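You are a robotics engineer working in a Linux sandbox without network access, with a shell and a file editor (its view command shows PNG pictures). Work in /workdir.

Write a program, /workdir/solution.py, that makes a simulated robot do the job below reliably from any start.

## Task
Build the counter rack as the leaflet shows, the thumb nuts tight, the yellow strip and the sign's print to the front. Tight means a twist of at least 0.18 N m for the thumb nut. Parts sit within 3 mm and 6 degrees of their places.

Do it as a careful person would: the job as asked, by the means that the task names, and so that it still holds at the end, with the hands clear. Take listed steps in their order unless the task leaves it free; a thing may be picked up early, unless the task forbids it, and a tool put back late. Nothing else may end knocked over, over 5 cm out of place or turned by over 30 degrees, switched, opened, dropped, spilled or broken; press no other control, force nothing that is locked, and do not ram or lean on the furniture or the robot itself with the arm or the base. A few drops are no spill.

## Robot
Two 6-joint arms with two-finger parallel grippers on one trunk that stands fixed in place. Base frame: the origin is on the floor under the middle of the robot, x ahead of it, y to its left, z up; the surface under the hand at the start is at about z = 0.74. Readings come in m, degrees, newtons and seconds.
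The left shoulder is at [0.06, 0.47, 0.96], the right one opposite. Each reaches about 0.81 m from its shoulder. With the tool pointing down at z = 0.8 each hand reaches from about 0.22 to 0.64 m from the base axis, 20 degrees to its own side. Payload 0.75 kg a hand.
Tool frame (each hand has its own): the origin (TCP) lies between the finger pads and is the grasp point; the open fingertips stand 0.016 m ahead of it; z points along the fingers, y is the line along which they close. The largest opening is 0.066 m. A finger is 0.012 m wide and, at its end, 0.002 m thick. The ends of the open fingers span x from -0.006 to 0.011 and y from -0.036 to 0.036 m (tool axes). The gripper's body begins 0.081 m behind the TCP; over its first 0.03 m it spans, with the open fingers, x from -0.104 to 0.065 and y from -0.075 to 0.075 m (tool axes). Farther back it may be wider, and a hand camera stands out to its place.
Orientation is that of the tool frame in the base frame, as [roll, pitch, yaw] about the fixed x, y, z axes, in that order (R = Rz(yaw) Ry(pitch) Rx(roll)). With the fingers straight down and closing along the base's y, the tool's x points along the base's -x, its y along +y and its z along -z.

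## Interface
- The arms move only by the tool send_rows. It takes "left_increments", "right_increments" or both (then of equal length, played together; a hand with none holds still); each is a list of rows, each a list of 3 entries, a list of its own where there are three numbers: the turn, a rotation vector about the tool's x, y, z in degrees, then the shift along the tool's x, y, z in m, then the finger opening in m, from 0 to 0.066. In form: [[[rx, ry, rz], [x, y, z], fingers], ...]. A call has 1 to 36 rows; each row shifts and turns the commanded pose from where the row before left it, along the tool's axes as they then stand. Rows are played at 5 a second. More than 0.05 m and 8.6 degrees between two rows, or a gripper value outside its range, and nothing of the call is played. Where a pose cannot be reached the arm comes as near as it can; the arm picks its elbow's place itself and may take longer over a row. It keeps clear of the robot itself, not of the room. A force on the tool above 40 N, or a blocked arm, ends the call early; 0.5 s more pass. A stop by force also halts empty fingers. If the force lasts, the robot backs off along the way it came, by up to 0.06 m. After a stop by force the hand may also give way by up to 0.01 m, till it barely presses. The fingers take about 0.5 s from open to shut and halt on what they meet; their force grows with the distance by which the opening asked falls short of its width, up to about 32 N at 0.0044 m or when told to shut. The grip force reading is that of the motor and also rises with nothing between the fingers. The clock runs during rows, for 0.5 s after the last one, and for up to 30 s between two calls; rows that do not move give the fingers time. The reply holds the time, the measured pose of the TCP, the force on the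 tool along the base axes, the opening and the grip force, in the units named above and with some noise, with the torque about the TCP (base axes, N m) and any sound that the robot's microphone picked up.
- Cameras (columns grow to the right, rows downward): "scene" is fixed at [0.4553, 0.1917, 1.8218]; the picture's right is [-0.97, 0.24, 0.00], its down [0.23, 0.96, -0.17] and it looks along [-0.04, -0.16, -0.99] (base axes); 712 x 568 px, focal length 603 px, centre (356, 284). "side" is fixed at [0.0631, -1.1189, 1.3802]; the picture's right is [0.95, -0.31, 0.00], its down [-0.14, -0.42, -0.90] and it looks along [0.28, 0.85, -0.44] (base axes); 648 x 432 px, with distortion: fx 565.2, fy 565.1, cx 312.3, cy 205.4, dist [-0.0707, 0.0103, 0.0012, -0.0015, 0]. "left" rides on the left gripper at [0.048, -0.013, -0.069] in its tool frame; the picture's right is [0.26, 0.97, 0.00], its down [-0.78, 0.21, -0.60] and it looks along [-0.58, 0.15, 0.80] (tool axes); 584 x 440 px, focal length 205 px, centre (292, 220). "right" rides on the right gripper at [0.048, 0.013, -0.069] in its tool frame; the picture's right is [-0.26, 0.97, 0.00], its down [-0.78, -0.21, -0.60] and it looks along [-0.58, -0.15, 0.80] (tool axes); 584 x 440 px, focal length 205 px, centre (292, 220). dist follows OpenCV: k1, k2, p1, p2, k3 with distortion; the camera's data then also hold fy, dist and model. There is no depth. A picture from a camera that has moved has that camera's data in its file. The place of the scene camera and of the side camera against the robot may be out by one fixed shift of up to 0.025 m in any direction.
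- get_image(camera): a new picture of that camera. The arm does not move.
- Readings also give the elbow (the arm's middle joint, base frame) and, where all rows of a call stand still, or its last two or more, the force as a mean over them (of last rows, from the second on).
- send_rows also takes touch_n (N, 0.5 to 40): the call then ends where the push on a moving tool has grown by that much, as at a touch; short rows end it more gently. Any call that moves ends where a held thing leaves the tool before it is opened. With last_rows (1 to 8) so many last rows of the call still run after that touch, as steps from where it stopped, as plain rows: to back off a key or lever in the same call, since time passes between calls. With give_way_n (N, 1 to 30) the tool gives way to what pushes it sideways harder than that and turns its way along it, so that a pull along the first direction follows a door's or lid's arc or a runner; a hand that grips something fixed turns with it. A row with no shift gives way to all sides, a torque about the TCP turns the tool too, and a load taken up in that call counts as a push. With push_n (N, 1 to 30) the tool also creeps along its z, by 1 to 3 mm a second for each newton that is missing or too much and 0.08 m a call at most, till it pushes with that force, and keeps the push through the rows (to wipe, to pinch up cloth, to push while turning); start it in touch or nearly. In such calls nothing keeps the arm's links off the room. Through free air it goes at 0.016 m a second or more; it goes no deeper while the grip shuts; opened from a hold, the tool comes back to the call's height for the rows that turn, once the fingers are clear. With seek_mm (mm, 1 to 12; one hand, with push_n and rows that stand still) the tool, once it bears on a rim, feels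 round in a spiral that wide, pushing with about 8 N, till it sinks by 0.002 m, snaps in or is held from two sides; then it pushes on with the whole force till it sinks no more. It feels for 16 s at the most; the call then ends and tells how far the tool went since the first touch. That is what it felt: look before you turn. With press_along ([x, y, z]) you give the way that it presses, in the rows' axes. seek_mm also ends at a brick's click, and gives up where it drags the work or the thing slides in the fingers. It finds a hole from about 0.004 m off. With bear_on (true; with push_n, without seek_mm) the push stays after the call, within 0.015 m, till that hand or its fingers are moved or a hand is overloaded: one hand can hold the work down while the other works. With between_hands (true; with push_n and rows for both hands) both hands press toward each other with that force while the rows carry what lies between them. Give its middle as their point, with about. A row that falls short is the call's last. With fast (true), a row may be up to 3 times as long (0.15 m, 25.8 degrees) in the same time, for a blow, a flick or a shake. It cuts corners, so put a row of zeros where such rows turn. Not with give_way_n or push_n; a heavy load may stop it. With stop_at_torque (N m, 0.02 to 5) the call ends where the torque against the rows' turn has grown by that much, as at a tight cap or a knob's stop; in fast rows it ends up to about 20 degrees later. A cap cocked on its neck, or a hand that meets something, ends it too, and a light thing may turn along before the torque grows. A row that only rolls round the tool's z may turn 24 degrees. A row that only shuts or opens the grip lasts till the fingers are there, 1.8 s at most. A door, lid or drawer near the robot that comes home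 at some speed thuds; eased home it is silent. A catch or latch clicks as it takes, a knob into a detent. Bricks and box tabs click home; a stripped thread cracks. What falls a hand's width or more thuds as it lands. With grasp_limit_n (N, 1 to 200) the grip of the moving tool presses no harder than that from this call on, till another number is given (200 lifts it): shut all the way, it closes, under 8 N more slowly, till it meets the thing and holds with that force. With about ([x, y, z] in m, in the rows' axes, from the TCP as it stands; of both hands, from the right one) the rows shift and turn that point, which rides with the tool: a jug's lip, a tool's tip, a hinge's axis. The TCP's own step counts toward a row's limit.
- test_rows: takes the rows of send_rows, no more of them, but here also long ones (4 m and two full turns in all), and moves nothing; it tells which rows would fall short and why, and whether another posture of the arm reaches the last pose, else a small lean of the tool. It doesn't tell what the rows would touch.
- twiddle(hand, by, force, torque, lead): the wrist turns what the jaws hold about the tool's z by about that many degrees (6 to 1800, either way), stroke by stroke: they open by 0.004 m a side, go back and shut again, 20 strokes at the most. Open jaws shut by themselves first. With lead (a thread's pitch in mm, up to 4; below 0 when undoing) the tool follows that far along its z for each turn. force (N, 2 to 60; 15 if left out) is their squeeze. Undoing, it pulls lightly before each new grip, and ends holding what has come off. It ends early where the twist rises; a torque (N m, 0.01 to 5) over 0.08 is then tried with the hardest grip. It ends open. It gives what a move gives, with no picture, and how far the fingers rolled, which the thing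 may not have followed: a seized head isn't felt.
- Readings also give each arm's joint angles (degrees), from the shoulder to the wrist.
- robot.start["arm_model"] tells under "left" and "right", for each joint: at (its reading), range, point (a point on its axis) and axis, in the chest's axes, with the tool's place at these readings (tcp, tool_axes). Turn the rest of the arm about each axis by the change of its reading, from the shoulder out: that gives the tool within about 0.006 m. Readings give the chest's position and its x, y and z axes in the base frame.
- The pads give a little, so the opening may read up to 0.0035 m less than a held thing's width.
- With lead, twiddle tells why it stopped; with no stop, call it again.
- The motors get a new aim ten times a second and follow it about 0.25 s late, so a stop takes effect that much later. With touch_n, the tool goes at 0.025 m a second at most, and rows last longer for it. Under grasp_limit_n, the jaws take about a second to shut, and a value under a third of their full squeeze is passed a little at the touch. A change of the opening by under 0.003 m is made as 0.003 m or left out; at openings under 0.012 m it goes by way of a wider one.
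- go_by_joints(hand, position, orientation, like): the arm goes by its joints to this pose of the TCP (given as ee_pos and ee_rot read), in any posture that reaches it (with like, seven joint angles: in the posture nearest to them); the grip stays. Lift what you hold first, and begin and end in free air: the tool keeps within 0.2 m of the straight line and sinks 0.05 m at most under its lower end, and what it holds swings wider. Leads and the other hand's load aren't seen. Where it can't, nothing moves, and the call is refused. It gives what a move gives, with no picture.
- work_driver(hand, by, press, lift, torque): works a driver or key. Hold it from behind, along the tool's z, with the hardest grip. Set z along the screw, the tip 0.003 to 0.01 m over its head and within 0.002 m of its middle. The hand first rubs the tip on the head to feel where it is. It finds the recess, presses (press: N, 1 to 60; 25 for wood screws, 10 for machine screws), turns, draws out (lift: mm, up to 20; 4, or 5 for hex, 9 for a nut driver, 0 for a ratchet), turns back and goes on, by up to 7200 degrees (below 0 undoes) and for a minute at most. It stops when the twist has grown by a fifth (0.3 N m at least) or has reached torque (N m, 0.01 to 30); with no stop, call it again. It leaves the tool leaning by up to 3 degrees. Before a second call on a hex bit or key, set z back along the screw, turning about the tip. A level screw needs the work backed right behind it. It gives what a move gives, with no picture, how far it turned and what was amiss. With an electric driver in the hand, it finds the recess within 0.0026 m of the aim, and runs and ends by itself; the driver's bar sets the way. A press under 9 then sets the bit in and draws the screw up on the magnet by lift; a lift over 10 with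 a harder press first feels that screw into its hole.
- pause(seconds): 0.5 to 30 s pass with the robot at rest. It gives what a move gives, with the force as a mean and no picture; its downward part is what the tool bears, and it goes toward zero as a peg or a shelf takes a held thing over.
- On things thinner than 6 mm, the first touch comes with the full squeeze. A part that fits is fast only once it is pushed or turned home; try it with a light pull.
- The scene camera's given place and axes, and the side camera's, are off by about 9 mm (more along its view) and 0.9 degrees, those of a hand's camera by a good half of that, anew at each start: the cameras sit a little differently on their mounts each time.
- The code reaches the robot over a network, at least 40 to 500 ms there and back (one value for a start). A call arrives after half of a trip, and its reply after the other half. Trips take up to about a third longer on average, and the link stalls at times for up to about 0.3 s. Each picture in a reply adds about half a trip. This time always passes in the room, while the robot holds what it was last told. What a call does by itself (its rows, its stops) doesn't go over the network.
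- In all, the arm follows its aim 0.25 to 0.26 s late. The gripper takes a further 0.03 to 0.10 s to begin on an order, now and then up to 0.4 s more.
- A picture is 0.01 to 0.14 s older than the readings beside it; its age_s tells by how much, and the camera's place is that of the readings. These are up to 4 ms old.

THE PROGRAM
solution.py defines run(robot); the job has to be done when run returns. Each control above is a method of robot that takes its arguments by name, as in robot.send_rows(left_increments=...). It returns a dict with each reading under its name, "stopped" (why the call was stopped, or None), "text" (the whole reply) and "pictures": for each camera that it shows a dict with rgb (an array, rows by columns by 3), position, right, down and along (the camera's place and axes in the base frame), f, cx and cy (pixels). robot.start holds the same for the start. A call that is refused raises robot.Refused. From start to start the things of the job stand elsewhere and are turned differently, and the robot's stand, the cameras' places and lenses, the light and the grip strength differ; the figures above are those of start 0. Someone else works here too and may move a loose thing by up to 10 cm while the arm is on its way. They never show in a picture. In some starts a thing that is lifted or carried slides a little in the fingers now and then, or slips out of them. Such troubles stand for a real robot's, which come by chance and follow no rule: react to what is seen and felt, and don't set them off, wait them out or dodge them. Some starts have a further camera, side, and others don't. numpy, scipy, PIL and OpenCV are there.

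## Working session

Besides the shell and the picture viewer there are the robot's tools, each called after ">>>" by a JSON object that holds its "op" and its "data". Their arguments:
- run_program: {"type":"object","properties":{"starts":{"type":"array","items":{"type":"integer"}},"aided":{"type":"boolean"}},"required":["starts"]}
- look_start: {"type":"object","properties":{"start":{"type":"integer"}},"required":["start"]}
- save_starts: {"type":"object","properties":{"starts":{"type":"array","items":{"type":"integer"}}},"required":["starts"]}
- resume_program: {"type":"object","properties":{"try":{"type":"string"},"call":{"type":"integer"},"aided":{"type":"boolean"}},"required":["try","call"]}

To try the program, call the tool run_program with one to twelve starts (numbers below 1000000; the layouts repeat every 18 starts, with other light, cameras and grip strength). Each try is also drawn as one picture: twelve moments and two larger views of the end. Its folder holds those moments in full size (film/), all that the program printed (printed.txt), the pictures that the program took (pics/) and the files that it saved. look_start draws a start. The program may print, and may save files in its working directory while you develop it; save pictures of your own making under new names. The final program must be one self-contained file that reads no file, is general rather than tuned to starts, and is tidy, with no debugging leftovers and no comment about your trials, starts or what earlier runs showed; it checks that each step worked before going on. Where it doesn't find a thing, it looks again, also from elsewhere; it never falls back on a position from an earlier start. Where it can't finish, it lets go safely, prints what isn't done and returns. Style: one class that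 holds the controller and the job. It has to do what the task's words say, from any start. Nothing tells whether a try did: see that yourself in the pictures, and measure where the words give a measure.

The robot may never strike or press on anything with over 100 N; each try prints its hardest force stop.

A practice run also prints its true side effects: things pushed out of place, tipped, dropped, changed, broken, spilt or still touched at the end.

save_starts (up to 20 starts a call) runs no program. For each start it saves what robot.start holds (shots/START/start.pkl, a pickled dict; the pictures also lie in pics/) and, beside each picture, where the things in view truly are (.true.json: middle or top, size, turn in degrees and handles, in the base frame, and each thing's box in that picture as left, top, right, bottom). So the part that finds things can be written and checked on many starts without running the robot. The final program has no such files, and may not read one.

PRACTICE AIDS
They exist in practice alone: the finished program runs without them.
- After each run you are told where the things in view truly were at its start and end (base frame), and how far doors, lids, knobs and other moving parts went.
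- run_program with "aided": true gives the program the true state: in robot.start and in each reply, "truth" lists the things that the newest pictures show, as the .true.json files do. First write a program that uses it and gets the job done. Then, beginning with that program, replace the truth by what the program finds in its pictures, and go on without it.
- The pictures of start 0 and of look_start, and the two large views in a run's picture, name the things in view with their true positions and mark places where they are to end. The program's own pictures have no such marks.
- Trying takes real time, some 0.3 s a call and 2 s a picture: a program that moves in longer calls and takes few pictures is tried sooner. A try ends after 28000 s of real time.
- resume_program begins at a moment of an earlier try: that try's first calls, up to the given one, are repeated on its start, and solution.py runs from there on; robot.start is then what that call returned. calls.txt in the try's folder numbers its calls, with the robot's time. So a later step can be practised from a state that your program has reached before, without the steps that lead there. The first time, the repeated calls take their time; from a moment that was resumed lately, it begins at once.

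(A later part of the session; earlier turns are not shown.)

```bash
cd /workdir/src; cat p8_job.py p9_tail.py
```

```text
    # ---------------------------------------------------------------- placing the base

    def socket_grips(self, hand, places):
        """The best grips on each socket of the base, with the tool's poses as far as it can follow the places."""
        for socket in SOCKETS:
            options = []
            for yaw, lean in grid(np.arange(0, 360, 30) * DEG, np.array([0, 12, -12, 24, -24, 36, -36, 48, -48]) * DEG):
                grip = gripping((*socket, SOCKET_GRIP), yaw, lean)
                tools = list(takewhile(lambda tool: reachable(hand, shift(z=0.025) @ tool, REACH - 0.005),
                                       (place @ grip for place in places)))
                if len(tools) > 1 and self.clearances(hand, tools[:1], SOCKET_OPENING, [OTHER[hand]]) > 3 * MM:
                    gaps = self.clearances(hand, tools, SOCKET_OPENING, [self.base, OTHER[hand]])
                    rolls = np.abs(np.diff([backward(hand, tool)[5] for tool in tools[:1] + tools]))
                    count = int(np.cumprod((gaps > 0.006) & (rolls < 1)).sum())
                    merit = 30 * min(gaps[:max(count, 1)].min(), 0.02) - abs(lean)
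                    options.append(SimpleNamespace(socket=socket, grip=grip, tools=tools[:count], merit=merit))
            yield from sorted(options, key=lambda option: -len(option.tools) - 4 * option.merit)[:8]

    def choose_sockets(self, places):
        """How many of the places the base can be taken through, and by which grips: with both hands, else with one."""
        grips, best = {hand: list(self.socket_grips(hand, places)) for hand in HANDS}, (1, 0, {})
        for left, right in product(*grips.values()):
            if left.socket[0] != right.socket[0] and min(len(left.tools), len(right.tools)) >= best[0]:
                apart = [a[1, 3] > b[1, 3] + 0.05 and distances(
                    np.vstack([apply(a, BODY_POINTS), forearm_points("left", a)]), arm_solids("right", b)).min() > 0.02
                    for a, b in zip(left.tools, right.tools)]
                merit = left.merit + right.merit + 0.3 * (left.socket[1] != right.socket[1])
                best = max(best, (int(np.cumprod(apart).sum()), merit, {"left": left, "right": right}),
                           key=lambda option: option[:2])
        if best[0] < 2:
            best = max([best] + [(min(len(grip.tools), 8), grip.merit, {hand: grip})
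                                 for hand in HANDS for grip in grips[hand]], key=lambda option: option[:2])
        return best[0], best[2]

    def slide_base(self, route):
        """Takes the base by its sockets as far along a route as one grip allows; tells whether it could.

        Two hands lift it a little, so that its feet don't catch on the table's edge.
        """
        places = [level(self.base.place, TABLE)] + [lying_at(state) for state in route]
        count, grips = self.choose_sockets(places)
        if count < 2:
            return False
        paths, lift = {}, shift(z=0.014 if len(grips) > 1 else 0)
        for hand, choice in grips.items():
            self.travel(hand, self.raised(hand, choice.tools[0], choice.tools[0][2, 3] + 0.06), SOCKET_OPENING,
                        other_stays=bool(paths))
            if not self.sight([self.base], self.look(hand), 7, 3).seen:
                raise RuntimeError("the base isn't where it was")
            error = pose((self.base.place @ choice.grip - choice.tools[0])[:3, 3])
            self.close_in(hand, error @ choice.tools[0], 0.022)
            paths[hand] = [self.arms[hand].goal] + [backward(hand, lift @ error @ tool) for tool in choice.tools[:count]]
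        self.send({hand: self.rows_still(hand, 2, 0) for hand in grips})
        if min(map(self.opening, grips)) < SOCKET_RADIUS:
            raise RuntimeError("the fingers don't hold the base")
        self.follow(paths, 0.05, rest=2)
        for _ in range(2):
            for hand in grips:
                self.arms[hand].bias += 0.8 * (self.arms[hand].goal - self.joints(hand))
            self.play({hand: [self.aim_for(hand, self.arms[hand].goal)] for hand in grips}, rest=2)
        for hand in grips:
            self.arms[hand].bias[1:] = 0
        self.follow({hand: self.straight(hand, inverse(lift) @ self.planned(hand)) for hand in grips}, 0.02, rest=2)
        self.shift_parts(self.with_load(self.base), places[count - 1] @ inverse(self.base.place))
        for hand in grips:
            self.arms[hand].bias = np.zeros(6)
            self.relax(hand)
        self.send({hand: self.rows_still(hand, 2, SOCKET_OPENING) for hand in grips})
        for hand in reversed(grips):
            self.rise(hand, 0.05)
            self.park(hand, other_stays=True)
        return True

    def place_base(self):
        """Slides and turns the base until it faces the robot with all its studs in reach."""
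        for _ in range(6):
            self.examine(self.base)
            route = base_route(self.base.place, without(self.parts, self.with_load(self.base)), self.table_edge)
            if not route or not self.slide_base(route):
                break
            self.survey()
        self.examine(self.base)
        if abs(wrap(heading(self.base.place[:3, 0]) - FACING)) > 20 * DEG:
            raise RuntimeError("the base doesn't come to face the front")
        for hand, socket in zip(STUD_HANDS, SOCKETS):
            self.stud_seat(hand, self.base.place @ shift(*socket, SEAT + POST_SHOULDER))

    # ---------------------------------------------------------------- fitting the parts

    def holder(self, kind):
        return next((hand for hand, arm in self.arms.items() if arm.held and arm.held.kind == kind), None)

    def mount(self, part, rack, local):
        """Takes a part to its seat on the rack, lets go of it and checks that it stands there."""
        style, hand = STYLES[part.kind], self.holder(part.kind)
        if hand is None:
            self.examine(part.carrier or part)
            if part is self.sign:
                self.examine(part)
            choice = self.choose_grip(HANDS, part, [rack[0].place @ local], style.entry + 0.012)
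            if choice is None:
                raise RuntimeError("there is no grip for the %s" % part.kind)
            self.pick(part, choice)
            hand = choice.hand
        arm = self.arms[hand]
        seat = self.stance(hand, rack[0].place @ local @ style.spins, inverse(arm.hold), style.opening,
                           style.entry + 0.006, [part])[1]
        if seat is None:
            raise RuntimeError("the %s can't be brought to its place as it is held" % part.kind)
        local = inverse(rack[0].place) @ seat
        self.post_watcher(hand, rack, seat)
        self.insert(hand, rack, local)
        self.let_go(hand)
        part.carrier = self.base
        if self.watched is None:
            self.watcher, self.watched = hand, self.find(rack, self.look(hand), 2, 0.5)
        twist = self.watch(rack, part, spread(part.place, part.place, (0.8, 0.8, 1), (1.5, 1.5, 0.5)))
        if twist is None:
            raise RuntimeError("the %s isn't seen in its place" % part.kind)
        part.place = part.place @ from_twist(twist)
        _, above, tilt = self.miss(part, rack[0].place @ local)
        if above > 3 * MM or tilt > 3.5 * DEG:
            raise RuntimeError("the %s doesn't stand straight in its place" % part.kind)
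        part.place, part.fitted = rack[0].place @ local, True

    def loose(self, kind):
        """The parts of a kind that aren't fitted yet: first one that is held, then from left to right."""
        return sorted((part for part in self.of_kind(kind) if not part.fitted),
                      key=lambda part: (all(arm.held is not part for arm in self.arms.values()),
                                        part.carrier is not self.base, -part.place[1, 3]))

    def fit_guard(self):
        self.mount(self.guard, [self.base], shift(0, PEGS[0][1], SEAT))

    def fit_post(self, socket):
        self.mount(self.loose("post")[0], [self.base], shift(*socket, SEAT))

    def fit_pan(self):
        posts = self.of_kind("post")
        studs = np.array([apply(inverse(self.base.place) @ post.place, (0, 0, POST_TOP)) for post in posts])
        self.mount(self.pan, [self.base] + posts, shift(*studs[:, :2].mean(0), SEAT + POST_SHOULDER))

    def fit_sign(self):
        self.mount(self.sign, [self.pan], shift(0, SLOT_Y, PAN_FLOOR))

    # ---------------------------------------------------------------- the thumb nuts

    def stud_seat(self, hand, hole):
        """The pose of a nut that has just slipped onto the stud in a hole, tilted as little as the hand's reach demands."""
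        foot = hole[:3, 3] + (POST_TOP - POST_SHOULDER - STYLES["nut"].entry) * UP
        for tilt in range(0, 10):
            seat = pointing(hand, foot, 0, tilt * DEG) @ turn(0, np.pi)
            if reachable(hand, shift(z=0.012) @ seat @ turn(2, np.pi) @ NUT_GRIP, REACH - 0.003):
                return seat
        raise RuntimeError("a stud is out of reach")

    def handy(self, hands, nut, place, rack=(), lean=0):
        """Whether one of these hands can take a nut at this place at this lean, even with the rack built."""
        style, gone, limit = STYLES["nut"], [nut] + self.loose("post") * (lean == 0), 0.8 if lean == 0 else 2.2
        self.reserved = list(rack)
        found = any(self.stance(hand, flat_side_up(place) @ ROUND, nut_grip(side * lean), style.opening, 0.045, gone,
                                limit)[1] is not None for hand in hands for side in {1, -1 if lean else 1})
        self.reserved = []
        return found

    def move_nut(self, hands, nut, rack=()):
        """Stands a nut where it is handy for one of these hands, or else takes it a step towards that."""
        spots = [spot for spot in self.free_spots(nut, 0.045) if distances(spot[None], rack)[0] > 0.03]
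        for takers, attitude, lean in ((hands, 0, 0), (HANDS, 0, 0), (HANDS, 90, 45), (HANDS, 180, 135)):
            seats = [place for spot in spots for place in resting_poses(spot, NUT_RADIUS, NUT_HEIGHT)
                     if abs(tilt_of(place) - attitude * DEG) < DEG and self.handy(takers, nut, place, rack, lean)]
            choice = self.choose_grip(HANDS, nut, seats, 0.012)
            if choice:
                self.pick(nut, choice)
                return self.set_down(choice.hand, choice.seat)
        raise RuntimeError("there is no grip for a nut")

    def sort_nuts(self):
        """Stands up the nuts that have fallen over, and takes those away that the rack would overshadow."""
        route = base_route(self.base.place, without(self.parts, [self.base] + self.of_kind("nut")), self.table_edge)
        rack = moved(lying_at(route[-1]) if route else self.base.place,
                     [box((0, 0, 0.08), (HALF_LENGTH + 0.01, HALF_DEPTH + 0.01, 0.08))])
        if self.holder("nut"):
            self.put_aside(self.holder("nut"))
        if len(self.of_kind("nut")) < 4:
            raise RuntimeError("a nut isn't found")
        for nut in self.of_kind("nut"):
            for _ in range(5):
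                self.examine_nut(nut)
                if tilt_of(nut.place) < 8 * DEG and self.handy(HANDS, nut, nut.place, rack):
                    break
                self.move_nut(HANDS, nut, rack)

    def fetch_nut(self, hand, seat):
        """Gets an upright nut into a hand from above; rights it or hands it on by way of a free spot if need be."""
        holder = self.holder("nut")
        if holder == hand and tilt_of(self.arms[hand].hold @ NUT_GRIP) < 8 * DEG:
            return None
        if holder:
            self.put_aside(holder)
        if not self.loose("nut"):
            raise RuntimeError("no nut is found")
        nut = min(self.loose("nut"), key=lambda part: norm(part.place[:3, 3] - SHOULDER[hand]))
        for _ in range(5):
            self.examine_nut(nut)
            choice = self.choose_grip([hand], nut, [seat], 0.01, [(0, NUT_GRIP)])
            if choice and tilt_of(nut.place) < 8 * DEG:
                return self.pick(nut, choice)
            self.move_nut([hand], nut)
        raise RuntimeError("the nut doesn't come to stand upright")

    def put_aside(self, hand):
        """Sets the held part down on a free spot of the table."""
        arm = self.arms[hand]
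        spots = self.free_spots(arm.held, 0.03 + norm(arm.held.points[:, :2]).max())
        seats = np.array([pose(spot) @ spin for spot in spots for spin in ROUND[::2]])
        seat = self.stance(hand, seats, inverse(arm.hold), STYLES[arm.held.kind].opening, 0.02, [arm.held])[1]
        if seat is None:
            raise RuntimeError("there is no room to put the %s down" % arm.held.kind)
        self.set_down(hand, seat)

    def regrip(self, hand, nut):
        """Lets go of the nut on its stud, rolls the wrist back, grips again and presses down lightly."""
        arm, tool = self.arms[hand], nut.place @ NUT_GRIP
        goal = backward(hand, shift(z=np.clip(self.tool(hand)[2, 3] - tool[2, 3] - MM, 0, 0.004)) @ tool)
        arm.goal, arm.way = np.r_[goal[:5], arm.goal[5]], np.zeros(6)
        rows = self.rows_along({hand: [self.aim_for(hand, arm.goal)]})[hand] + self.rows_still(hand, 1)
        rows += self.rows_still(hand, 1, STYLES["nut"].opening)
        rows += self.rows_roll(hand, -STROKE / 2 - arm.goal[5], 23.5 * DEG) + self.rows_still(hand, 1)
        rows += self.rows_still(hand, 2, 0)
        rows += self.rows_along({hand: [self.pressing_aim(hand, -4 * UP)]})[hand] + self.rows_still(hand, 1)
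        self.send({hand: rows})
        self.check_grip(hand, nut)

    def twist(self, hand):
        return self.reading[hand + "_wrist_torque"] @ -self.tool(hand)[:3, 2]

    def draw_tight(self, hand):
        """Turns the gripped nut on in small steps; tells whether the twist has reached its due."""
        twist = 0
        for step in range(30):
            angle = (3 if twist > TIGHT - 0.1 else 6) * DEG
            self.send({hand: self.rows_roll(hand, angle, 3.1 * DEG) + self.rows_still(hand, 1)})
            twist = self.twist(hand)
            if twist > TIGHT or (step > 8 and twist < TIGHT / 2):
                break
        return twist > TIGHT

    def tighten(self, hand, nut):
        """Runs the nut down its stud stroke by stroke and tightens it."""
        floor = self.pan.place[2, 3] + PAN_FLOOR
        for _ in range(15):
            self.regrip(hand, nut)
            free = self.send({hand: self.rows_roll(hand, STROKE, 12 * DEG)}, stop_at_torque=0.1)
            nut.place = shift(z=-min(PITCH * STROKE / (2 * np.pi), nut.place[2, 3] - floor)) @ nut.place
            if not free:
                self.regrip(hand, nut)
                if self.draw_tight(hand):
                    return
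        self.forget(nut)
        raise RuntimeError("the nut turns without drawing tight")

    def start_nut(self, hand, seat):
        """Slips a nut onto a stud and leaves the open fingers round it."""
        arm = self.arms[hand]
        self.fetch_nut(hand, seat)
        nut = arm.held
        seat = self.stance(hand, seat @ ROUND, inverse(arm.hold), STYLES["nut"].opening, 0.008, [nut])[1]
        if seat is None:
            raise RuntimeError("the nut can't be brought to its stud as it is held")
        self.post_watcher(hand, [self.pan], seat)
        self.insert(hand, [self.pan], inverse(self.pan.place) @ seat)
        self.make_room(hand, seat[:3, 3])
        self.let_go(hand, 0)
        nut.place, nut.carrier = pose(nut.place[:3, 3], seat[:3, :3]), self.base
        self.move(hand, nut.place @ NUT_GRIP, 0.03)
        return nut

    def fit_nut(self, hand, socket):
        """Puts a nut on a stud, unless one sits there from before, and screws it down."""
        seat = self.stud_seat(hand, self.pan.place @ shift(*socket))
        nut = next((part for part in self.loose("nut") if part is not self.arms[hand].held
                    and norm((part.place - seat)[:2, 3]) < 0.008 and part.place[2, 3] > self.pan.place[2, 3]), None)
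        if nut is None:
            nut = self.start_nut(hand, seat)
        else:
            seat = self.stance(hand, seat @ ROUND, NUT_GRIP, STYLES["nut"].opening, 0.008, [nut])[1]
            if seat is None:
                raise RuntimeError("the nut can't be turned on its stud")
            nut.place = pose(nut.place[:3, 3], seat[:3, :3])
            self.reach_for(hand, nut, NUT_GRIP)
            nut.carrier = self.base
        self.tighten(hand, nut)
        self.relax(hand)
        self.set_grip(hand, STYLES["nut"].opening)
        self.rise(hand, 0.05)
        nut.place, nut.fitted = self.pan.place @ shift(*socket, PAN_FLOOR), True

    # ---------------------------------------------------------------- the job

    def recover(self):
        """Draws both hands up from whatever they are at, and looks at the table anew."""
        for hand, arm in self.arms.items():
            self.relax(hand)
            if arm.held is None and self.tool(hand)[2, 3] < 0.95:
                self.set_grip(hand, min(OPEN, self.opening(hand) + 0.012) if self.opening(hand) > 0.002 else 0)
            if self.tool(hand)[2, 3] < 1:
                self.rise(hand, 0.05)
        if self.scene_fix is not None:
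            self.survey()

    def attempt(self, name, step):
        """Does a step, with a fresh look at the table after each fault; tells whether it worked."""
        for tries in range(5):
            try:
                if tries:
                    self.recover()
                step()
                return True
            except (RuntimeError, self.robot.Refused) as fault:
                print("%s: %s" % (name, fault))
        return False

    def steps(self):
        return ([("finding the parts", self.get_bearings), ("sorting the nuts", self.sort_nuts),
                 ("the base", self.place_base), ("the guard", self.fit_guard)]
                + [("post %d" % (k + 1), partial(self.fit_post, socket)) for k, socket in enumerate(SOCKETS)]
                + [("the top pan", self.fit_pan)]
                + [("nut %d" % (k + 1), partial(self.fit_nut, *stud)) for k, stud in enumerate(zip(STUD_HANDS, SOCKETS))]
                + [("the sign", self.fit_sign)])

    def withdraw(self):
        for hand, arm in self.arms.items():
            if arm.held:
                self.put_aside(hand)
            self.park(hand)

    def build(self):
        undone = list(dropwhile(lambda step: self.attempt(*step), self.steps()))
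        self.attempt("clearing the hands", self.withdraw)
        print("Not done: " + ", ".join(name for name, _ in undone) if undone else "The rack is built.")


def run(robot):
    RackBuilder(robot).build()
```

```bash
cd /workdir/src; cat hook.py xa.py xb.py; cat ../tmp/ed.py
```

```text
import pickle, time, os, traceback
np.set_printoptions(precision=4, suppress=True, linewidth=170)
NAMES={'rack base':'base','top pan':'pan','rack post':'post','thumb nut':'nut','wire guard':'guard','price sign':'sign','post board':'post board','sign board':'sign board'}
def tw(M): t=to_twist(M); return np.r_[t[:3]*1e3,t[3:]/DEG].round(1)
class Spy:
    def __init__(s,robot): s.r=robot; s.start=robot.start; s.Refused=robot.Refused; s.n=0; s.calls=[]; s.truth=robot.start.get('truth'); s.t=0
    def __getattr__(s,name):
        def call(**kw):
            s.n+=1
            try: r=getattr(s.r,name)(**kw)
            except s.Refused as e:
                s.log('REFUSED',name,e); raise
            if r.get('truth'): s.truth=r['truth']
            s.t=r.get('t',s.t)
            s.calls.append((s.n,name,kw,{k:v for k,v in r.items() if k not in('pictures',)}))
            if r.get('stopped'): s.log('STOP',name,r['stopped'][:150])
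            ex=[k for k in r if not k.startswith(('left_','right_','chest')) and k not in('t','stopped','text','pictures','truth','taken') and 'allow' not in k and not k.startswith('stop')]
            if ex: s.log('EXTRA',name,str({k:r[k] for k in ex})[:300])
            return r
        return call
    def log(s,*a):
        with open('log.txt','a') as f: print('[%d]'%s.n,*a,file=f)
DEV=[None]; _locate=locate; _joined=joined
def joined(parts):
    o=_joined(parts)
    if len(parts)>1: o.__name__=parts[0].kind.replace(' ','')+'+'
    return o
def locate(views,outline,place,basis,solids=()):
    f=_locate(views,outline,place,basis,solids); s=DEV[0]; name=outline.__name__.replace('_outline','')
    if not s.quiet:
        s.log('  fit',views[0].__dict__.get('hand'),name,f.count,round(f.share,2),'strain',round(f.strain,1),tw(inverse(place)@f.place),'sd',(norm(f.doubt[:3])*1e3).round(1))
        for v in views: s.draw(v,[(outline,f.place)],name,solids)
    return f
def quietly(name):
    def call(s,*a):
        q,s.quiet=s.quiet,True
        try: return getattr(RackBuilder,name)(s,*a)
        finally: s.quiet=q
    return call
class Dev(RackBuilder):
    def __init__(s,robot):
        super().__init__(Spy(robot)); s.views=[]; s.quiet=False; s.log=s.robot.log; DEV[0]=s
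    calibrate=quietly('calibrate'); spot_flats=quietly('spot_flats')
    def look(s,hand,*a):
        v=super().look(hand,*a)
        s.views.append(dict(n=s.robot.n,hand=hand,camera=v.camera,tool=v.tool,joints=v.joints,opening=v.opening,focal=v.focal,centre=v.centre,doubt=v.doubt,
            parts=[(p.kind,p.place.copy()) for p in s.parts],hold={h:(a.held.kind,a.hold.copy()) if a.held else None for h,a in s.arms.items()},tools={h:s.tool(h) for h in HANDS},truth=s.robot.truth))
        v.n=s.robot.n
        return v
    def settle(s,hand,goal,point=PINCH,**kw):
        n=s.robot.n; e0=apply(s.tool(hand),point)-apply(goal,point); ok=super().settle(hand,goal,point,**kw)
        s.log('settle',hand,ok,s.robot.n-n,(e0*1e3).round(1),'->',((apply(s.tool(hand),point)-apply(goal,point))*1e3).round(1),tw(s.tool(hand)@inverse(goal))[3:]); return ok
    def survey(s):
        try: super().survey()
        finally: s.log('SURVEY edge',s.table_edge,'leaflet',s.leaflet.place[:2,3],[(p.kind,s.err(p)) for p in s.parts if p.kind in FLAT or p.kind=='nut'])
    def err(s,p):
        c=apply(p.place,(p.points.min(0)+p.points.max(0))/2); T=s.true(p.kind,c)
        if not T: return c.round(3).tolist()
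        return ((c-T[0][0])*1e3).round().astype(int).tolist()+([round(wrap(heading(p.place[:3,0])-T[0][1]*DEG)/DEG)] if p.kind not in('nut','post') else [])
    def examine_nut(s,nut):
        if nut.examined: return
        try: quietly('examine_nut')(s,nut)
        finally: s.log('nut examined',nut.examined,s.err(nut),'tilt',round(tilt_of(nut.place)/DEG),s.true('nut',nut.place[:3,3]))
    def pick(s,part,c):
        t=part.place@c.take@c.grip; u=c.seat@c.grip
        s.log('PICK',part.kind,c.hand,'cost %.1f'%c.cost,'lean',round(180-tilt_of(t)/DEG),round(180-tilt_of(u)/DEG),(backward(c.hand,t)/DEG).round(),(backward(c.hand,u)/DEG).round(),'to',c.seat[:3,3])
        super().pick(part,c); s.log('  held',tw(s.arms[c.hand].hold@c.grip),'open',s.opening(c.hand),s.true(part.kind,part.place[:3,3]))
    def post_watcher(s,hand,rack,seat):
        super().post_watcher(hand,rack,seat); t=s.tool(OTHER[hand]); s.log('WATCHER',s.watched is not None,apply(t,LENS)-seat[:3,3],round(180-tilt_of(t)/DEG))
    def miss(s,part,seat):
        m=super().miss(part,seat); s.log('miss',part.kind,tw(inverse(seat)@part.place),'TRUE',s.true_rel(part)); return m
    def true_rel(s,part):
        ref='pan' if part.kind in('nut','sign') else 'base'; B=s.true(ref); T=s.true(part.kind,part.place[:3,3])
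        if not(B and T): return None
        M=shift(*B[0][0][:2],TABLE)@turn(2,B[0][1]*DEG)
        return (apply(inverse(M),T[0][0])*1e3).round(1),'tilt',T[0][2],'yaw',round(wrap((T[0][1]-B[0][1])*DEG)/DEG),T[0][3]
    def slide_base(s,route):
        r=super().slide_base(route); s.log('SLID',s.err(s.base),len(route),r,s.base.place[:2,3],round(heading(s.base.place[:3,0])/DEG)); return r
    def choose_sockets(s,places):
        c,P=super().choose_sockets(places); s.log('PINS',c,len(places),[(p.socket,round(180-tilt_of(p.tools[0])/DEG),round(float(p.merit),2)) for p in P.values()]); return c,P
    def regrip(s,hand,nut):
        if s.robot.truth: s.picture(hand)
        s.log('  regrip z',(s.tool(hand)[:3,3]-nut.place[:3,3]).round(4),'F',s.reading[hand+'_wrist_force'],'T',s.reading[hand+'_wrist_torque'][2],s.true_rel(nut)); super().regrip(hand,nut)
    def twist(s,hand):
        t=super().twist(hand); s.log('  twist %.2f'%t,round(s.read_joints(hand)[5]/DEG,1)); return t
    def attempt(s,name,step):
        if s.only and name not in s.only: return True
        s.log('=====',name,'t',s.robot.t,'cpu',round(time.process_time()))
        def wrapped():
            try: step()
            except Exception as e: s.log('FAULT',e,[f.name for f in traceback.extract_tb(e.__traceback__)][1:]); raise
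        ok=super().attempt(name,wrapped); s.checkpoint(name.replace(' ','')); s.dump(); return ok
    def recover(s):
        s.faults+=1
        if s.faults>s.max_faults: raise KeyboardInterrupt
        super().recover()
    only=None; faults=0; max_faults=5
    def draw(s,view,items,name,solids=()):
        im=cv2.resize((255*(view.rgb[...,::-1]/255.)**.7).astype(np.uint8),None,fx=2,fy=2,interpolation=cv2.INTER_CUBIC)
        for outline,place in items:
            _,px,_=edges_in(view,outline,place,solids)
            for u in px[in_sight(view,px)]: cv2.circle(im,tuple((((u+.5)*2-.5)*16).round().astype(int)),14,(0,255,0),-1,cv2.LINE_AA,4)
        cv2.imwrite('v%03d_%s.jpg'%(getattr(view,'n',0),name.replace(' ','')),im,[1,80])
    def true(s,kind,near=None):
        T=[t for t in s.robot.truth or [] if NAMES.get(t['name'])==kind]
        if near is not None: T=sorted(T,key=lambda t:norm(np.array(t['centre'][:2])-near[:2]))[:1]
        return [(t['centre'],t.get('yaw'),t.get('tilt'),t.get('foot_top_z')) for t in T]
    def state(s,hand,note=''):
        r=s.reading; s.log(note,hand,'tcp',s.tool(hand)[:3,3],'F',r.get(hand+'_mean force',r[hand+'_wrist_force']),'T',r[hand+'_wrist_torque'],'open',r[hand+'_opening'],r[hand+'_gripper_force'],'lag',((s.arms[hand].aim-s.read_joints(hand))/DEG).round(1))
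    def checkpoint(s,name):
        st={k:v for k,v in s.__dict__.items() if k not in('robot','reading','views','log','only','faults','max_faults')}
        parts=s.parts+[a.held for a in s.arms.values() if a.held]
        for p in parts: p.outline=None
        pickle.dump(st,open('ck_%s.pkl'%name,'wb'))
        for p in parts: p.outline=KINDS[p.kind][0]
        s.log('CHECKPOINT',name)
    def restore(s,path):
        s.__dict__.update(pickle.load(open(path,'rb')))
        for p in s.parts:
            q=make_part(p.kind,p.place); p.outline,p.solids,p.points=q.outline,q.solids,q.points
    def dump(s):
        pickle.dump(s.views,open('views.pkl','wb')); pickle.dump(s.robot.calls,open('calls.pkl','wb'))
def run(robot):
    d=Dev(robot); t=time.time()
    try: experiment(d)
    except (Exception,KeyboardInterrupt):
        print(traceback.format_exc()[-600:])
    finally: d.dump(); print('real',round(time.time()-t),'cpu',round(time.process_time()),'calls',d.robot.n)
def experiment(s): s.build()
def experiment(s):
    s.restore('/workdir/runs/025_start14/ck_thetoppan.pkl')
    s.only=['nut 1','nut 2','nut 3','nut 4','the sign','clearing the hands']; s.build()
import os
def sub(f,a,b,n=1):
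    f=os.path.join('/workdir/src',f); s=open(f).read(); assert a in s,(f,a); open(f,'w').write(s.replace(a,b,n))
def between(f,a,b,new):
    f=os.path.join('/workdir/src',f); s=open(f).read(); i=s.index(a); j=s.index(b,i) if b else len(s); open(f,'w').write(s[:i]+new+s[j:])
```

```bash
cd /workdir/runs/026_start14; cat log.txt | cut -c1-210 | head -120; ls | tr '\n' ' '
```

```text
[0] ===== nut 1 t 0 cpu 0
[0] PICK nut right cost 0.6 lean 5 5 [43. 43. 79. -4. 54. 45.] [66. 49. 40. -3. 87. 36.] to [0.3045 0.0542 0.8829]
[3]   fit right nut 22 0.81 strain 0.4 [-1.1  0.6 -0.2 -0.  -0.   0. ] sd [0.5 0.2 1. ]
[4] settle right True 0 [-1.  -0.2 -1.6] -> [-1.  -0.2 -1.6] [-0.3  0.1 -0.3]
[8]   fit right nut 23 1.0 strain 0.8 [ 0.2 -0.1  0.7 -0.9 -0.9  0.1] sd [0.5 0.3 0.9]
[8]   held [-2.1 -0.4 -2.3 -1.   0.6  0.1] open 0.0264 [([0.45, -0.124, 0.785], 90.0, 0, [0.769, 0.8])]
[10]   fit right nut 24 0.96 strain 0.7 [-0.1  0.  -0.3 -0.5 -0.4  0. ] sd [0.4 0.3 0.6]
[20] nut examined True [2, -2, -3] tilt 0 [([0.304, 0.054, 0.899], 120.0, 0, [0.884, 0.915])]
[20] PICK nut left cost 0.1 lean 0 0 [-60.  29.  77.   0.  74. -45.] [-39.  19.  90.  -0.  70.  21.] to [0.3988 0.1918 0.8896]
[22]   fit left nut 27 0.96 strain 0.5 [-1.7  0.   0.2  0.  -0.  -0. ] sd [0.6 0.3 1.1]
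[23] settle left True 0 [-0.3 -0.  -1.9] -> [-0.3 -0.  -1.9] [-0.1  0.1 -0. ]
[27]   fit left nut 23 0.96 strain 0.8 [-1.   0.3  0.4  1.1 -0.5  0. ] sd [0.5 0.3 0.9]
[27]   held [-1.5  0.3 -2.1  1.   0.3 -0.1] open 0.0264 [([0.304, 0.054, 0.916], 120.0, 0, [0.9, 0.931])]
[30]   fit right pan 174 0.68 strain 2.0 [-4.2  4.1 -2.7  1.  -1.3 -2. ] sd [1.1 0.6 0.4]
[30] WATCHER True [-0.0491 -0.2219  0.0699] 64
[32]   fit left nut 17 0.71 strain 0.5 [-0.1  0.  -0.3 -0.2 -0.5 -0. ] sd [0.6 0.4 0.8]
[32]   fit left pan 116 0.67 strain 0.9 [ 0.4 -1.2 -0.1 -0.1 -0.1 -0.7] sd [0.1 0.2 0.4]
[33]   fit right pan 175 0.69 strain 0.3 [-0.1 -0.  -0.3  0.   0.  -0. ] sd [0.7 0.4 0.3]
[33]   fit right nut 5 0.24 strain 0.6 [-0.3 -0.3  0.2  0.1  0.2 -0. ] sd [0.7 0.7 0.9]
[38] settle left True 4 [-1.   1.3 -1.5] -> [-0.5 -0.3 -0.8] [ 0.1  0.1 -0. ]
[39]   fit left nut 19 0.76 strain 1.0 [ 0.6 -0.3  0.1 -0.9 -1.5  0. ] sd [0.5 0.4 0.8]
[39]   fit left pan 101 0.67 strain 1.5 [-0.   2.2  0.2  0.1  0.3  0. ] sd [0.1 0.3 0.3]
[40]   fit right pan 164 0.69 strain 0.4 [ 0.1  0.3  0.2 -0.   0.1 -0.1] sd [0.7 0.4 0.3]
[40]   fit right nut 8 0.4 strain 1.4 [-0.5 -0.8  0.5  0.1  0.4 -0. ] sd [0.7 0.7 0.5]
[40] miss nut [ 1.6  2.1  7.5 -0.6 -1.5 -0. ] TRUE (array([-96.2,  46.7, 176. ]), 'tilt', 1, 'yaw', 163, [0.9, 0.932])
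[42] settle left True 1 [-0.2 -1.  -0.3] -> [ 0.4  0.6 -0.5] [ 0.2  0.  -0.1]
[43]   fit left nut 19 0.76 strain 0.5 [ 0.1 -0.3  0.  -0.6  0.4  0. ] sd [0.5 0.4 0.7]
[43]   fit left pan 89 0.65 strain 0.3 [ 0.1  0.1 -0.1  0.   0.1 -0.1] sd [0.1 0.3 0.3]
[44]   fit right pan 159 0.67 strain 0.2 [-0.2  0.  -0.1  0.   0.  -0. ] sd [0.5 0.4 0.3]
[44]   fit right nut 5 0.28 strain 0.7 [-0.1 -0.2  0.6  0.1  0.5 -0. ] sd [0.7 0.8 0.5]
[44] miss nut [ 0.6 -0.8  8.5 -0.6  0.3  0. ] TRUE (array([-96.2,  48.7, 177. ]), 'tilt', 2, 'yaw', 163, [0.901, 0.933])
[46]   fit left nut 19 0.76 strain 0.5 [ 0.1 -0.1  0.1  0.2 -0.6  0. ] sd [0.4 0.3 0.8]
[46]   fit left pan 86 0.72 strain 0.5 [ 0.1 -0.1  0.6  0.  -0.  -0.1] sd [0.2 0.4 0.5]
[47]   fit right pan 153 0.68 strain 0.6 [-0.1  0.4  0.1 -0.  -0.1 -0.1] sd [0.7 0.4 0.3]
[47]   fit right nut 5 0.25 strain 1.1 [-0.7 -0.5 -0.6  0.  -0.5 -0. ] sd [0.7 0.7 0.8]
[47] miss nut [-1.2 -1.8  0.1 -0.7  0.2  0.3] TRUE (array([-96.1,  50.7, 169. ]), 'tilt', 2, 'yaw', 163, [0.893, 0.926])
[52]   regrip z [0.0002 0.     0.0336] F [-10.6, 8.9, -2.5] T -0.05 (array([-59.3,  38. , 158. ]), 'tilt', 94, 'yaw', -48, [0.878, 0.918])
[53] FAULT the fingers don't hold the nut ['fit_nut', 'tighten', 'regrip', 'regrip', 'check_grip']
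[59] SURVEY edge 0.28 leaflet [0.7   0.124] [('base', [0, -3, 0, 0]), ('pan', [0, -3, -1, 0]), ('post board', [0.488, -0.158, 0.752]), ('sign board', [0.58, 0.402, 0.757]), ('nut', [-5, -3, -1]), ('nut', [-4, -
[63] nut examined True [0, -2, -1] tilt 94 [([0.389, 0.158, 0.898], -137.0, 94, [0.878, 0.918])]
[63] PICK nut left cost 2.4 lean 16 20 [-44.  13. 105.  -0.  46.   0.] [-56.  18.  98.  -2.  44.   5.] to [0.3254 0.0676 0.8966]
[65]   fit left nut 36 0.82 strain 0.5 [ 0.5  0.1 -0.6 -0.6  0.   0. ] sd [0.7 0.3 0.5]
[67] settle left True 1 [ 0.3  1.  -0.3] -> [-0.3 -0.6 -0.9] [ 0.   0.1 -0.2]
[71]   fit left nut 17 1.0 strain 1.4 [-0.2  0.6  1.3 -0.8 -1.1 -1. ] sd [1.1 0.5 0.9]
[71]   held [-2.  -0.6  1.1  1.   1.   0.2] open 0.0196 [([0.388, 0.158, 0.912], -136.0, 93, [0.892, 0.932])]
[73]   fit left nut 15 0.88 strain 0.4 [-0.  -0.2  0.3 -0.  -0.3 -0. ] sd [0.7 0.4 0.7]
[82] nut examined True [3, -3, -4] tilt 82 [([0.33, 0.058, 0.897], -145.0, 79, [0.876, 0.918])]
[82] PICK nut left cost 1.2 lean 8 0 [-57.  28.  80.  -0.  63.   3.] [-57.  34.  70.   0.  76.   3.] to [0.3254 0.0676 0.8966]
[84]   fit left nut 42 1.0 strain 0.8 [ 0.6  2.5 -0.3 -0.4  0.  -0.1] sd [0.9 0.3 0.3]
[85] settle left True 0 [-0.6  0.5 -0.5] -> [-0.6  0.5 -0.5] [0.  0.1 0.1]
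[89]   fit left nut 25 0.93 strain 1.5 [ 2.1  0.  -0.3  0.3  0.3 -0. ] sd [0.8 0.2 0.4]
[89]   held [-0.1  0.1 -3.   0.  -0.4 -0.2] open 0.0248 [([0.33, 0.057, 0.912], -145.0, 79, [0.891, 0.933])]
[91]   fit left nut 26 0.96 strain 0.7 [-0.3 -0.1  0.2 -0.   1.2 -0. ] sd [0.7 0.2 0.3]
[100] nut examined True [3, -3, -3] tilt 81 [([0.331, 0.058, 0.897], -146.0, 79, [0.876, 0.918])]
[100] PICK nut right cost 3.5 lean 41 40 [49. 41. 68. 43. 63. 92.] [63. 27. 89. -5. 24.  7.] to [0.3331 0.0544 0.883 ]
[103]   fit right nut 39 0.95 strain 1.3 [-0.6  0.2 -3.9 -0.2  0.  -0. ] sd [0.9 0.3 0.5]
[106] settle right True 2 [ 0.1 -0.8 -2.4] -> [ 0.8 -0.3  0.6] [ 0.4 -0.2 -0.1]
[110]   fit right nut 23 0.77 strain 1.7 [ 3.1  0.1  0.8 -0.1 -2.   0. ] sd [1.  0.3 0.7]
[110]   held [ 0.2 -0.1 -0.4  0.2  1.9 -0. ] open 0.0264 [([0.332, 0.058, 0.916], -145.0, 79, [0.894, 0.937])]
[112]   fit right nut 23 0.77 strain 0.6 [ 0.1 -0.1  0.4 -0.4  0.4  0.3] sd [0.7 0.2 0.4]
[122] nut examined True [2, -2, -3] tilt 0 [([0.332, 0.057, 0.899], -2.0, 0, [0.884, 0.915])]
[122] PICK nut left cost 0.1 lean 0 0 [-57.  31.  73.  -0.  76.   3.] [-40.  20.  90.  -0.  70.  20.] to [0.399  0.1905 0.889 ]
[124]   fit left nut 27 0.96 strain 0.9 [-2.1 -0.   0.9  0.   0.   0. ] sd [0.4 0.5 1.1]
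[125] settle left True 0 [-0.9 -0.2 -0.9] -> [-0.9 -0.2 -0.9] [-0.2  0.   0.2]
[129]   fit left nut 23 0.96 strain 0.7 [-0.8  0.1  0.8  0.4 -0.4 -0. ] sd [0.5 0.5 0.9]
[129]   held [-1.6  0.1 -1.6  0.3  0.7  0.2] open 0.0262 [([0.33, 0.056, 0.915], -1.0, 0, [0.9, 0.931])]
[132]   fit right pan 188 0.76 strain 1.0 [-0.8  4.  -1.9  0.6 -0.6 -1. ] sd [0.6 0.5 0.3]
[132] WATCHER True [-0.0504 -0.2216  0.0702] 64
[134]   fit left nut 20 0.87 strain 0.5 [ 0.   0.2 -0.1  0.7 -0.  -0. ] sd [0.5 0.3 0.8]
[134]   fit left pan 125 0.68 strain 0.6 [ 0.1 -0.4  0.3 -0.   0.2 -0. ] sd [0.1 0.2 0.3]
[135]   fit right pan 181 0.74 strain 0.4 [-0.1 -0.2  0.   0.   0.1  0. ] sd [0.5 0.3 0.2]
[135]   fit right nut 5 0.24 strain 0.8 [-0.5 -0.4 -0.3  0.1 -0.3 -0. ] sd [0.6 0.7 0.9]
[137] settle left True 1 [-1.   0.2 -0.5] -> [ 0.5  0.  -0.2] [-0.3  0.   0. ]
[138]   fit left nut 18 0.75 strain 0.6 [ 0.  -0.1 -0.  -0.6 -0.4 -0. ] sd [0.5 0.4 0.8]
[138]   fit left pan 94 0.76 strain 1.4 [-0.2  0.7 -2.3  0.1  0.4  0.2] sd [0.1 0.3 0.3]
[139]   fit right pan 166 0.71 strain 0.3 [-0.1 -0.  -0.1  0.   0.   0. ] sd [0.4 0.3 0.2]
[139]   fit right nut 15 0.71 strain 1.1 [-0.6 -0.3 -1.1  0.2 -0.8 -0. ] sd [0.6 0.7 0.5]
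[139] miss nut [-0.8 -0.4  9.2  0.  -0.7 -0.1] TRUE (array([-95.2,  46.7, 176. ]), 'tilt', 1, 'yaw', 88, [0.9, 0.932])
[141]   fit left nut 17 0.68 strain 1.1 [ 0.6 -0.3  0.5 -0.5 -1.5  0. ] sd [0.5 0.4 0.8]
[141]   fit left pan 94 0.75 strain 0.7 [ 0.3 -0.2  0.2  0.1  0.2 -0. ] sd [0.1 0.2 0.5]
[142]   fit right pan 157 0.74 strain 0.5 [-0.3  0.1 -0.2  0.  -0.1  0.1] sd [0.4 0.3 0.2]
[142]   fit right nut 10 0.5 strain 0.3 [ 0.  -0.1  0.3  0.  -0.  -0. ] sd [0.6 0.6 0.5]
[142] miss nut [-0.1 -1.  -2.1 -0.4 -2.2  0. ] TRUE (array([-95.2,  46.7, 165. ]), 'tilt', 0, 'yaw', 88, [0.89, 0.921])
[147]   regrip z [ 0.0004 -0.0005  0.0332] F [-10.6, 8.7, -2.3] T -0.02 (array([-95.2,  47.7, 165. ]), 'tilt', 0, 'yaw', 88, [0.89, 0.921])
[150]   regrip z [0.0001 0.0012 0.0331] F [-0.5, 0.7, 14.7] T 0.06 (array([-96.2,  46.7, 165. ]), 'tilt', 0, 'yaw', 148, [0.889, 0.92])
[153]   regrip z [-0.0001  0.0011  0.0334] F [3.4, -3.6, 19.4] T 0.08 (array([-95.2,  46.7, 164. ]), 'tilt', 0, 'yaw', -152, [0.888, 0.919])
[156]   regrip z [-0.0002  0.0014  0.034 ] F [-1.2, 0.7, 15.5] T 0.02 (array([-96.2,  46.7, 163. ]), 'tilt', 0, 'yaw', -92, [0.887, 0.919])
[159]   regrip z [0.0001 0.0012 0.0341] F [0.2, -1.5, 17.8] T 0.04 (array([-95.2,  47.7, 162. ]), 'tilt', 0, 'yaw', -31, [0.886, 0.918])
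[162]   regrip z [0.0001 0.0008 0.0346] F [-0.5, 0.6, 16.5] T 0.08 (array([-95.2,  47.7, 161. ]), 'tilt', 0, 'yaw', 31, [0.886, 0.917])
[165]   regrip z [0.0003 0.0018 0.0347] F [4.2, -3.9, 19.2] T 0.13 (array([-95.2,  46.7, 160. ]), 'tilt', 0, 'yaw', 91, [0.885, 0.916])
[168]   regrip z [0.0001 0.001  0.0345] F [4.3, -4.0, 20.1] T 0.06 (array([-95.2,  46.7, 160. ]), 'tilt', 0, 'yaw', 151, [0.884, 0.915])
[170] STOP send_rows stopped in row 8 (left hand): the torque grew by the amount asked; the commanded pose is now the measured one
[171]   regrip z [-0.0004  0.0005  0.0344] F [-1.6, 1.7, -0.2] T -0.22 (array([-95.2,  46.7, 159. ]), 'tilt', 0, 'yaw', 66, [0.884, 0.915])
[173]   twist 0.25 -148.7
[174]   twist 0.31 -145.7
[177] CHECKPOINT nut1
[177] ===== nut 2 t 999.9 cpu 45
[177] PICK nut right cost 0.5 lean 5 5 [ 45.  28. 112.  -0.  35.   0.] [66. 50. 39. -4. 88. 51.] to [0.303  0.0538 0.8805]
[179]   fit right nut 36 0.95 strain 0.3 [-0.6  0.2 -0.1  0.   0.  -0. ] sd [0.3 0.2 0.9]
[181] settle right True 1 [-3.6  0.8 -0.4] -> [-0.2  0.   0.6] [ 0.5  0.2 -0.5]
[185]   fit right nut 24 1.0 strain 1.7 [ 0.5  0.2  2.1 -0.6 -2.   0.1] sd [0.4 0.3 0.8]
[185]   held [-1.6 -0.4 -0.1 -0.1  2.1 -0.2] open 0.0264 [([0.348, -0.182, 0.774], -70.0, 0, [0.758, 0.79])]
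[189]   fit right nut 23 1.0 strain 0.3 [ 0.  -0.2  0.1 -0.4  0.2  0. ] sd [0.4 0.3 0.6]
[199] nut examined True [2, -3, -4] tilt 0 [([0.302, 0.053, 0.9], -100.0, 0, [0.884, 0.915])]
[199] PICK nut left cost 0.2 lean 0 0 [-60.  29.  77.  -0.  74. -45.] [-49.   8. 107.  -0.  65.  71.] to [0.3026 0.1888 0.8883]
[201]   fit left nut 28 1.0 strain 0.5 [-1.5  0.2  0.5 -0.  -0.  -0. ] sd [0.5 0.2 1. ]
[203] settle left True 1 [-1.2 -0.  -0.9] -> [-0.1  0.7 -1.5] [ 0.2  0.1 -0.2]
[207]   fit left nut 22 0.96 strain 0.7 [-0.5  0.1  0.7  0.6 -0.6  0. ] sd [0.5 0.4 0.9]
[207]   held [-1.   0.2 -0.6  0.6  0.7 -0.1] open 0.0262 [([0.301, 0.052, 0.914], -100.0, 0, [0.899, 0.93])]
[210]   fit right pan 207 0.75 strain 1.8 [-4.4  7.  -1.6  0.5 -0.9 -2. ] sd [0.6 0.1 0.2]
[210] WATCHER True [-0.0013 -0.2216  0.0756] 65
[212]   fit left nut 21 0.91 strain 1.3 [ 0.7 -0.3  0.8 -0.6 -1.5  0. ] sd [0.4 0.3 0.7]
[212]   fit left pan 249 0.73 strain 1.0 [-1.8 -0.1  1.   0.1 -0.2 -0.5] sd [0.1 0.1 0.3]
[213]   fit right pan 188 0.67 strain 0.5 [ 0.  -0.   0.  -0.1 -0.1  0. ] sd [0.5 0.1 0.2]
[213]   fit right nut 0 0.0 strain 0.0 [ 0. -0.  0.  0.  0. -0.] sd [0.8 0.8 1.1]
[214] settle left True 0 [ 0.2 -0.3  0.8] -> [ 0.2 -0.3  0.8] [-0.1 -0.3 -0.2]
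[215]   fit left nut 22 0.96 strain 0.2 [ 0.2  0.1  0.1  0.2 -0.2 -0. ] sd [0.5 0.3 0.7]
[215]   fit left pan 213 0.7 strain 0.8 [-0.1 -0.3  0.4 -0.2 -0.2 -0.1] sd [0.1 0.1 0.1]
[216]   fit right pan 181 0.67 strain 0.5 [-0.1 -0.1  0.1 -0.1 -0.   0. ] sd [0.5 0.1 0.2]
[216]   fit right nut 12 0.67 strain 1.2 [-0.1  0.9  0.1 -0.1  0.1  0. ] sd [0.7 0.5 0.4]
calls.pkl calls.txt ck_clearingthehands.pkl ck_nut1.pkl ck_nut2.pkl film film.png log.txt pics printed.txt solution.py v003_nut.jpg v008_nut.jpg v010_nut.jpg v022_nut.jpg v027_nut.jpg v030_pan.jpg v032_nut.jpg v032_pan.jpg v033_nut.jpg v033_pan.jpg v039_nut.jpg v039_pan.jpg v040_nut.jpg v040_pan.jpg v043_nut.jpg v043_pan.jpg v044_nut.jpg v044_pan.jpg v046_nut.jpg v046_pan.jpg v047_nut.jpg v047_pan.jpg v065_nut.jpg v071_nut.jpg v073_nut.jpg v084_nut.jpg v089_nut.jpg v091_nut.jpg v103_nut.jpg v110_nut.jpg v112_nut.jpg v124_nut.jpg v129_nut.jpg v132_pan.jpg v134_nut.jpg v134_pan.jpg v135_nut.jpg v135_pan.jpg v138_nut.jpg v138_pan.jpg v139_nut.jpg v139_pan.jpg v141_nut.jpg v141_pan.jpg v142_nut.jpg v142_pan.jpg v179_nut.jpg v185_nut.jpg v189_nut.jpg v201_nut.jpg v207_nut.jpg v210_pan.jpg v212_nut.jpg v212_pan.jpg v213_nut.jpg v213_pan.jpg v215_nut.jpg v215_pan.jpg v216_nut.jpg v216_pan.jpg v218_nut.jpg v218_pan.jpg v219_nut.jpg v219_pan.jpg v242_nut.jpg v258_nut.jpg views.pkl 
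```

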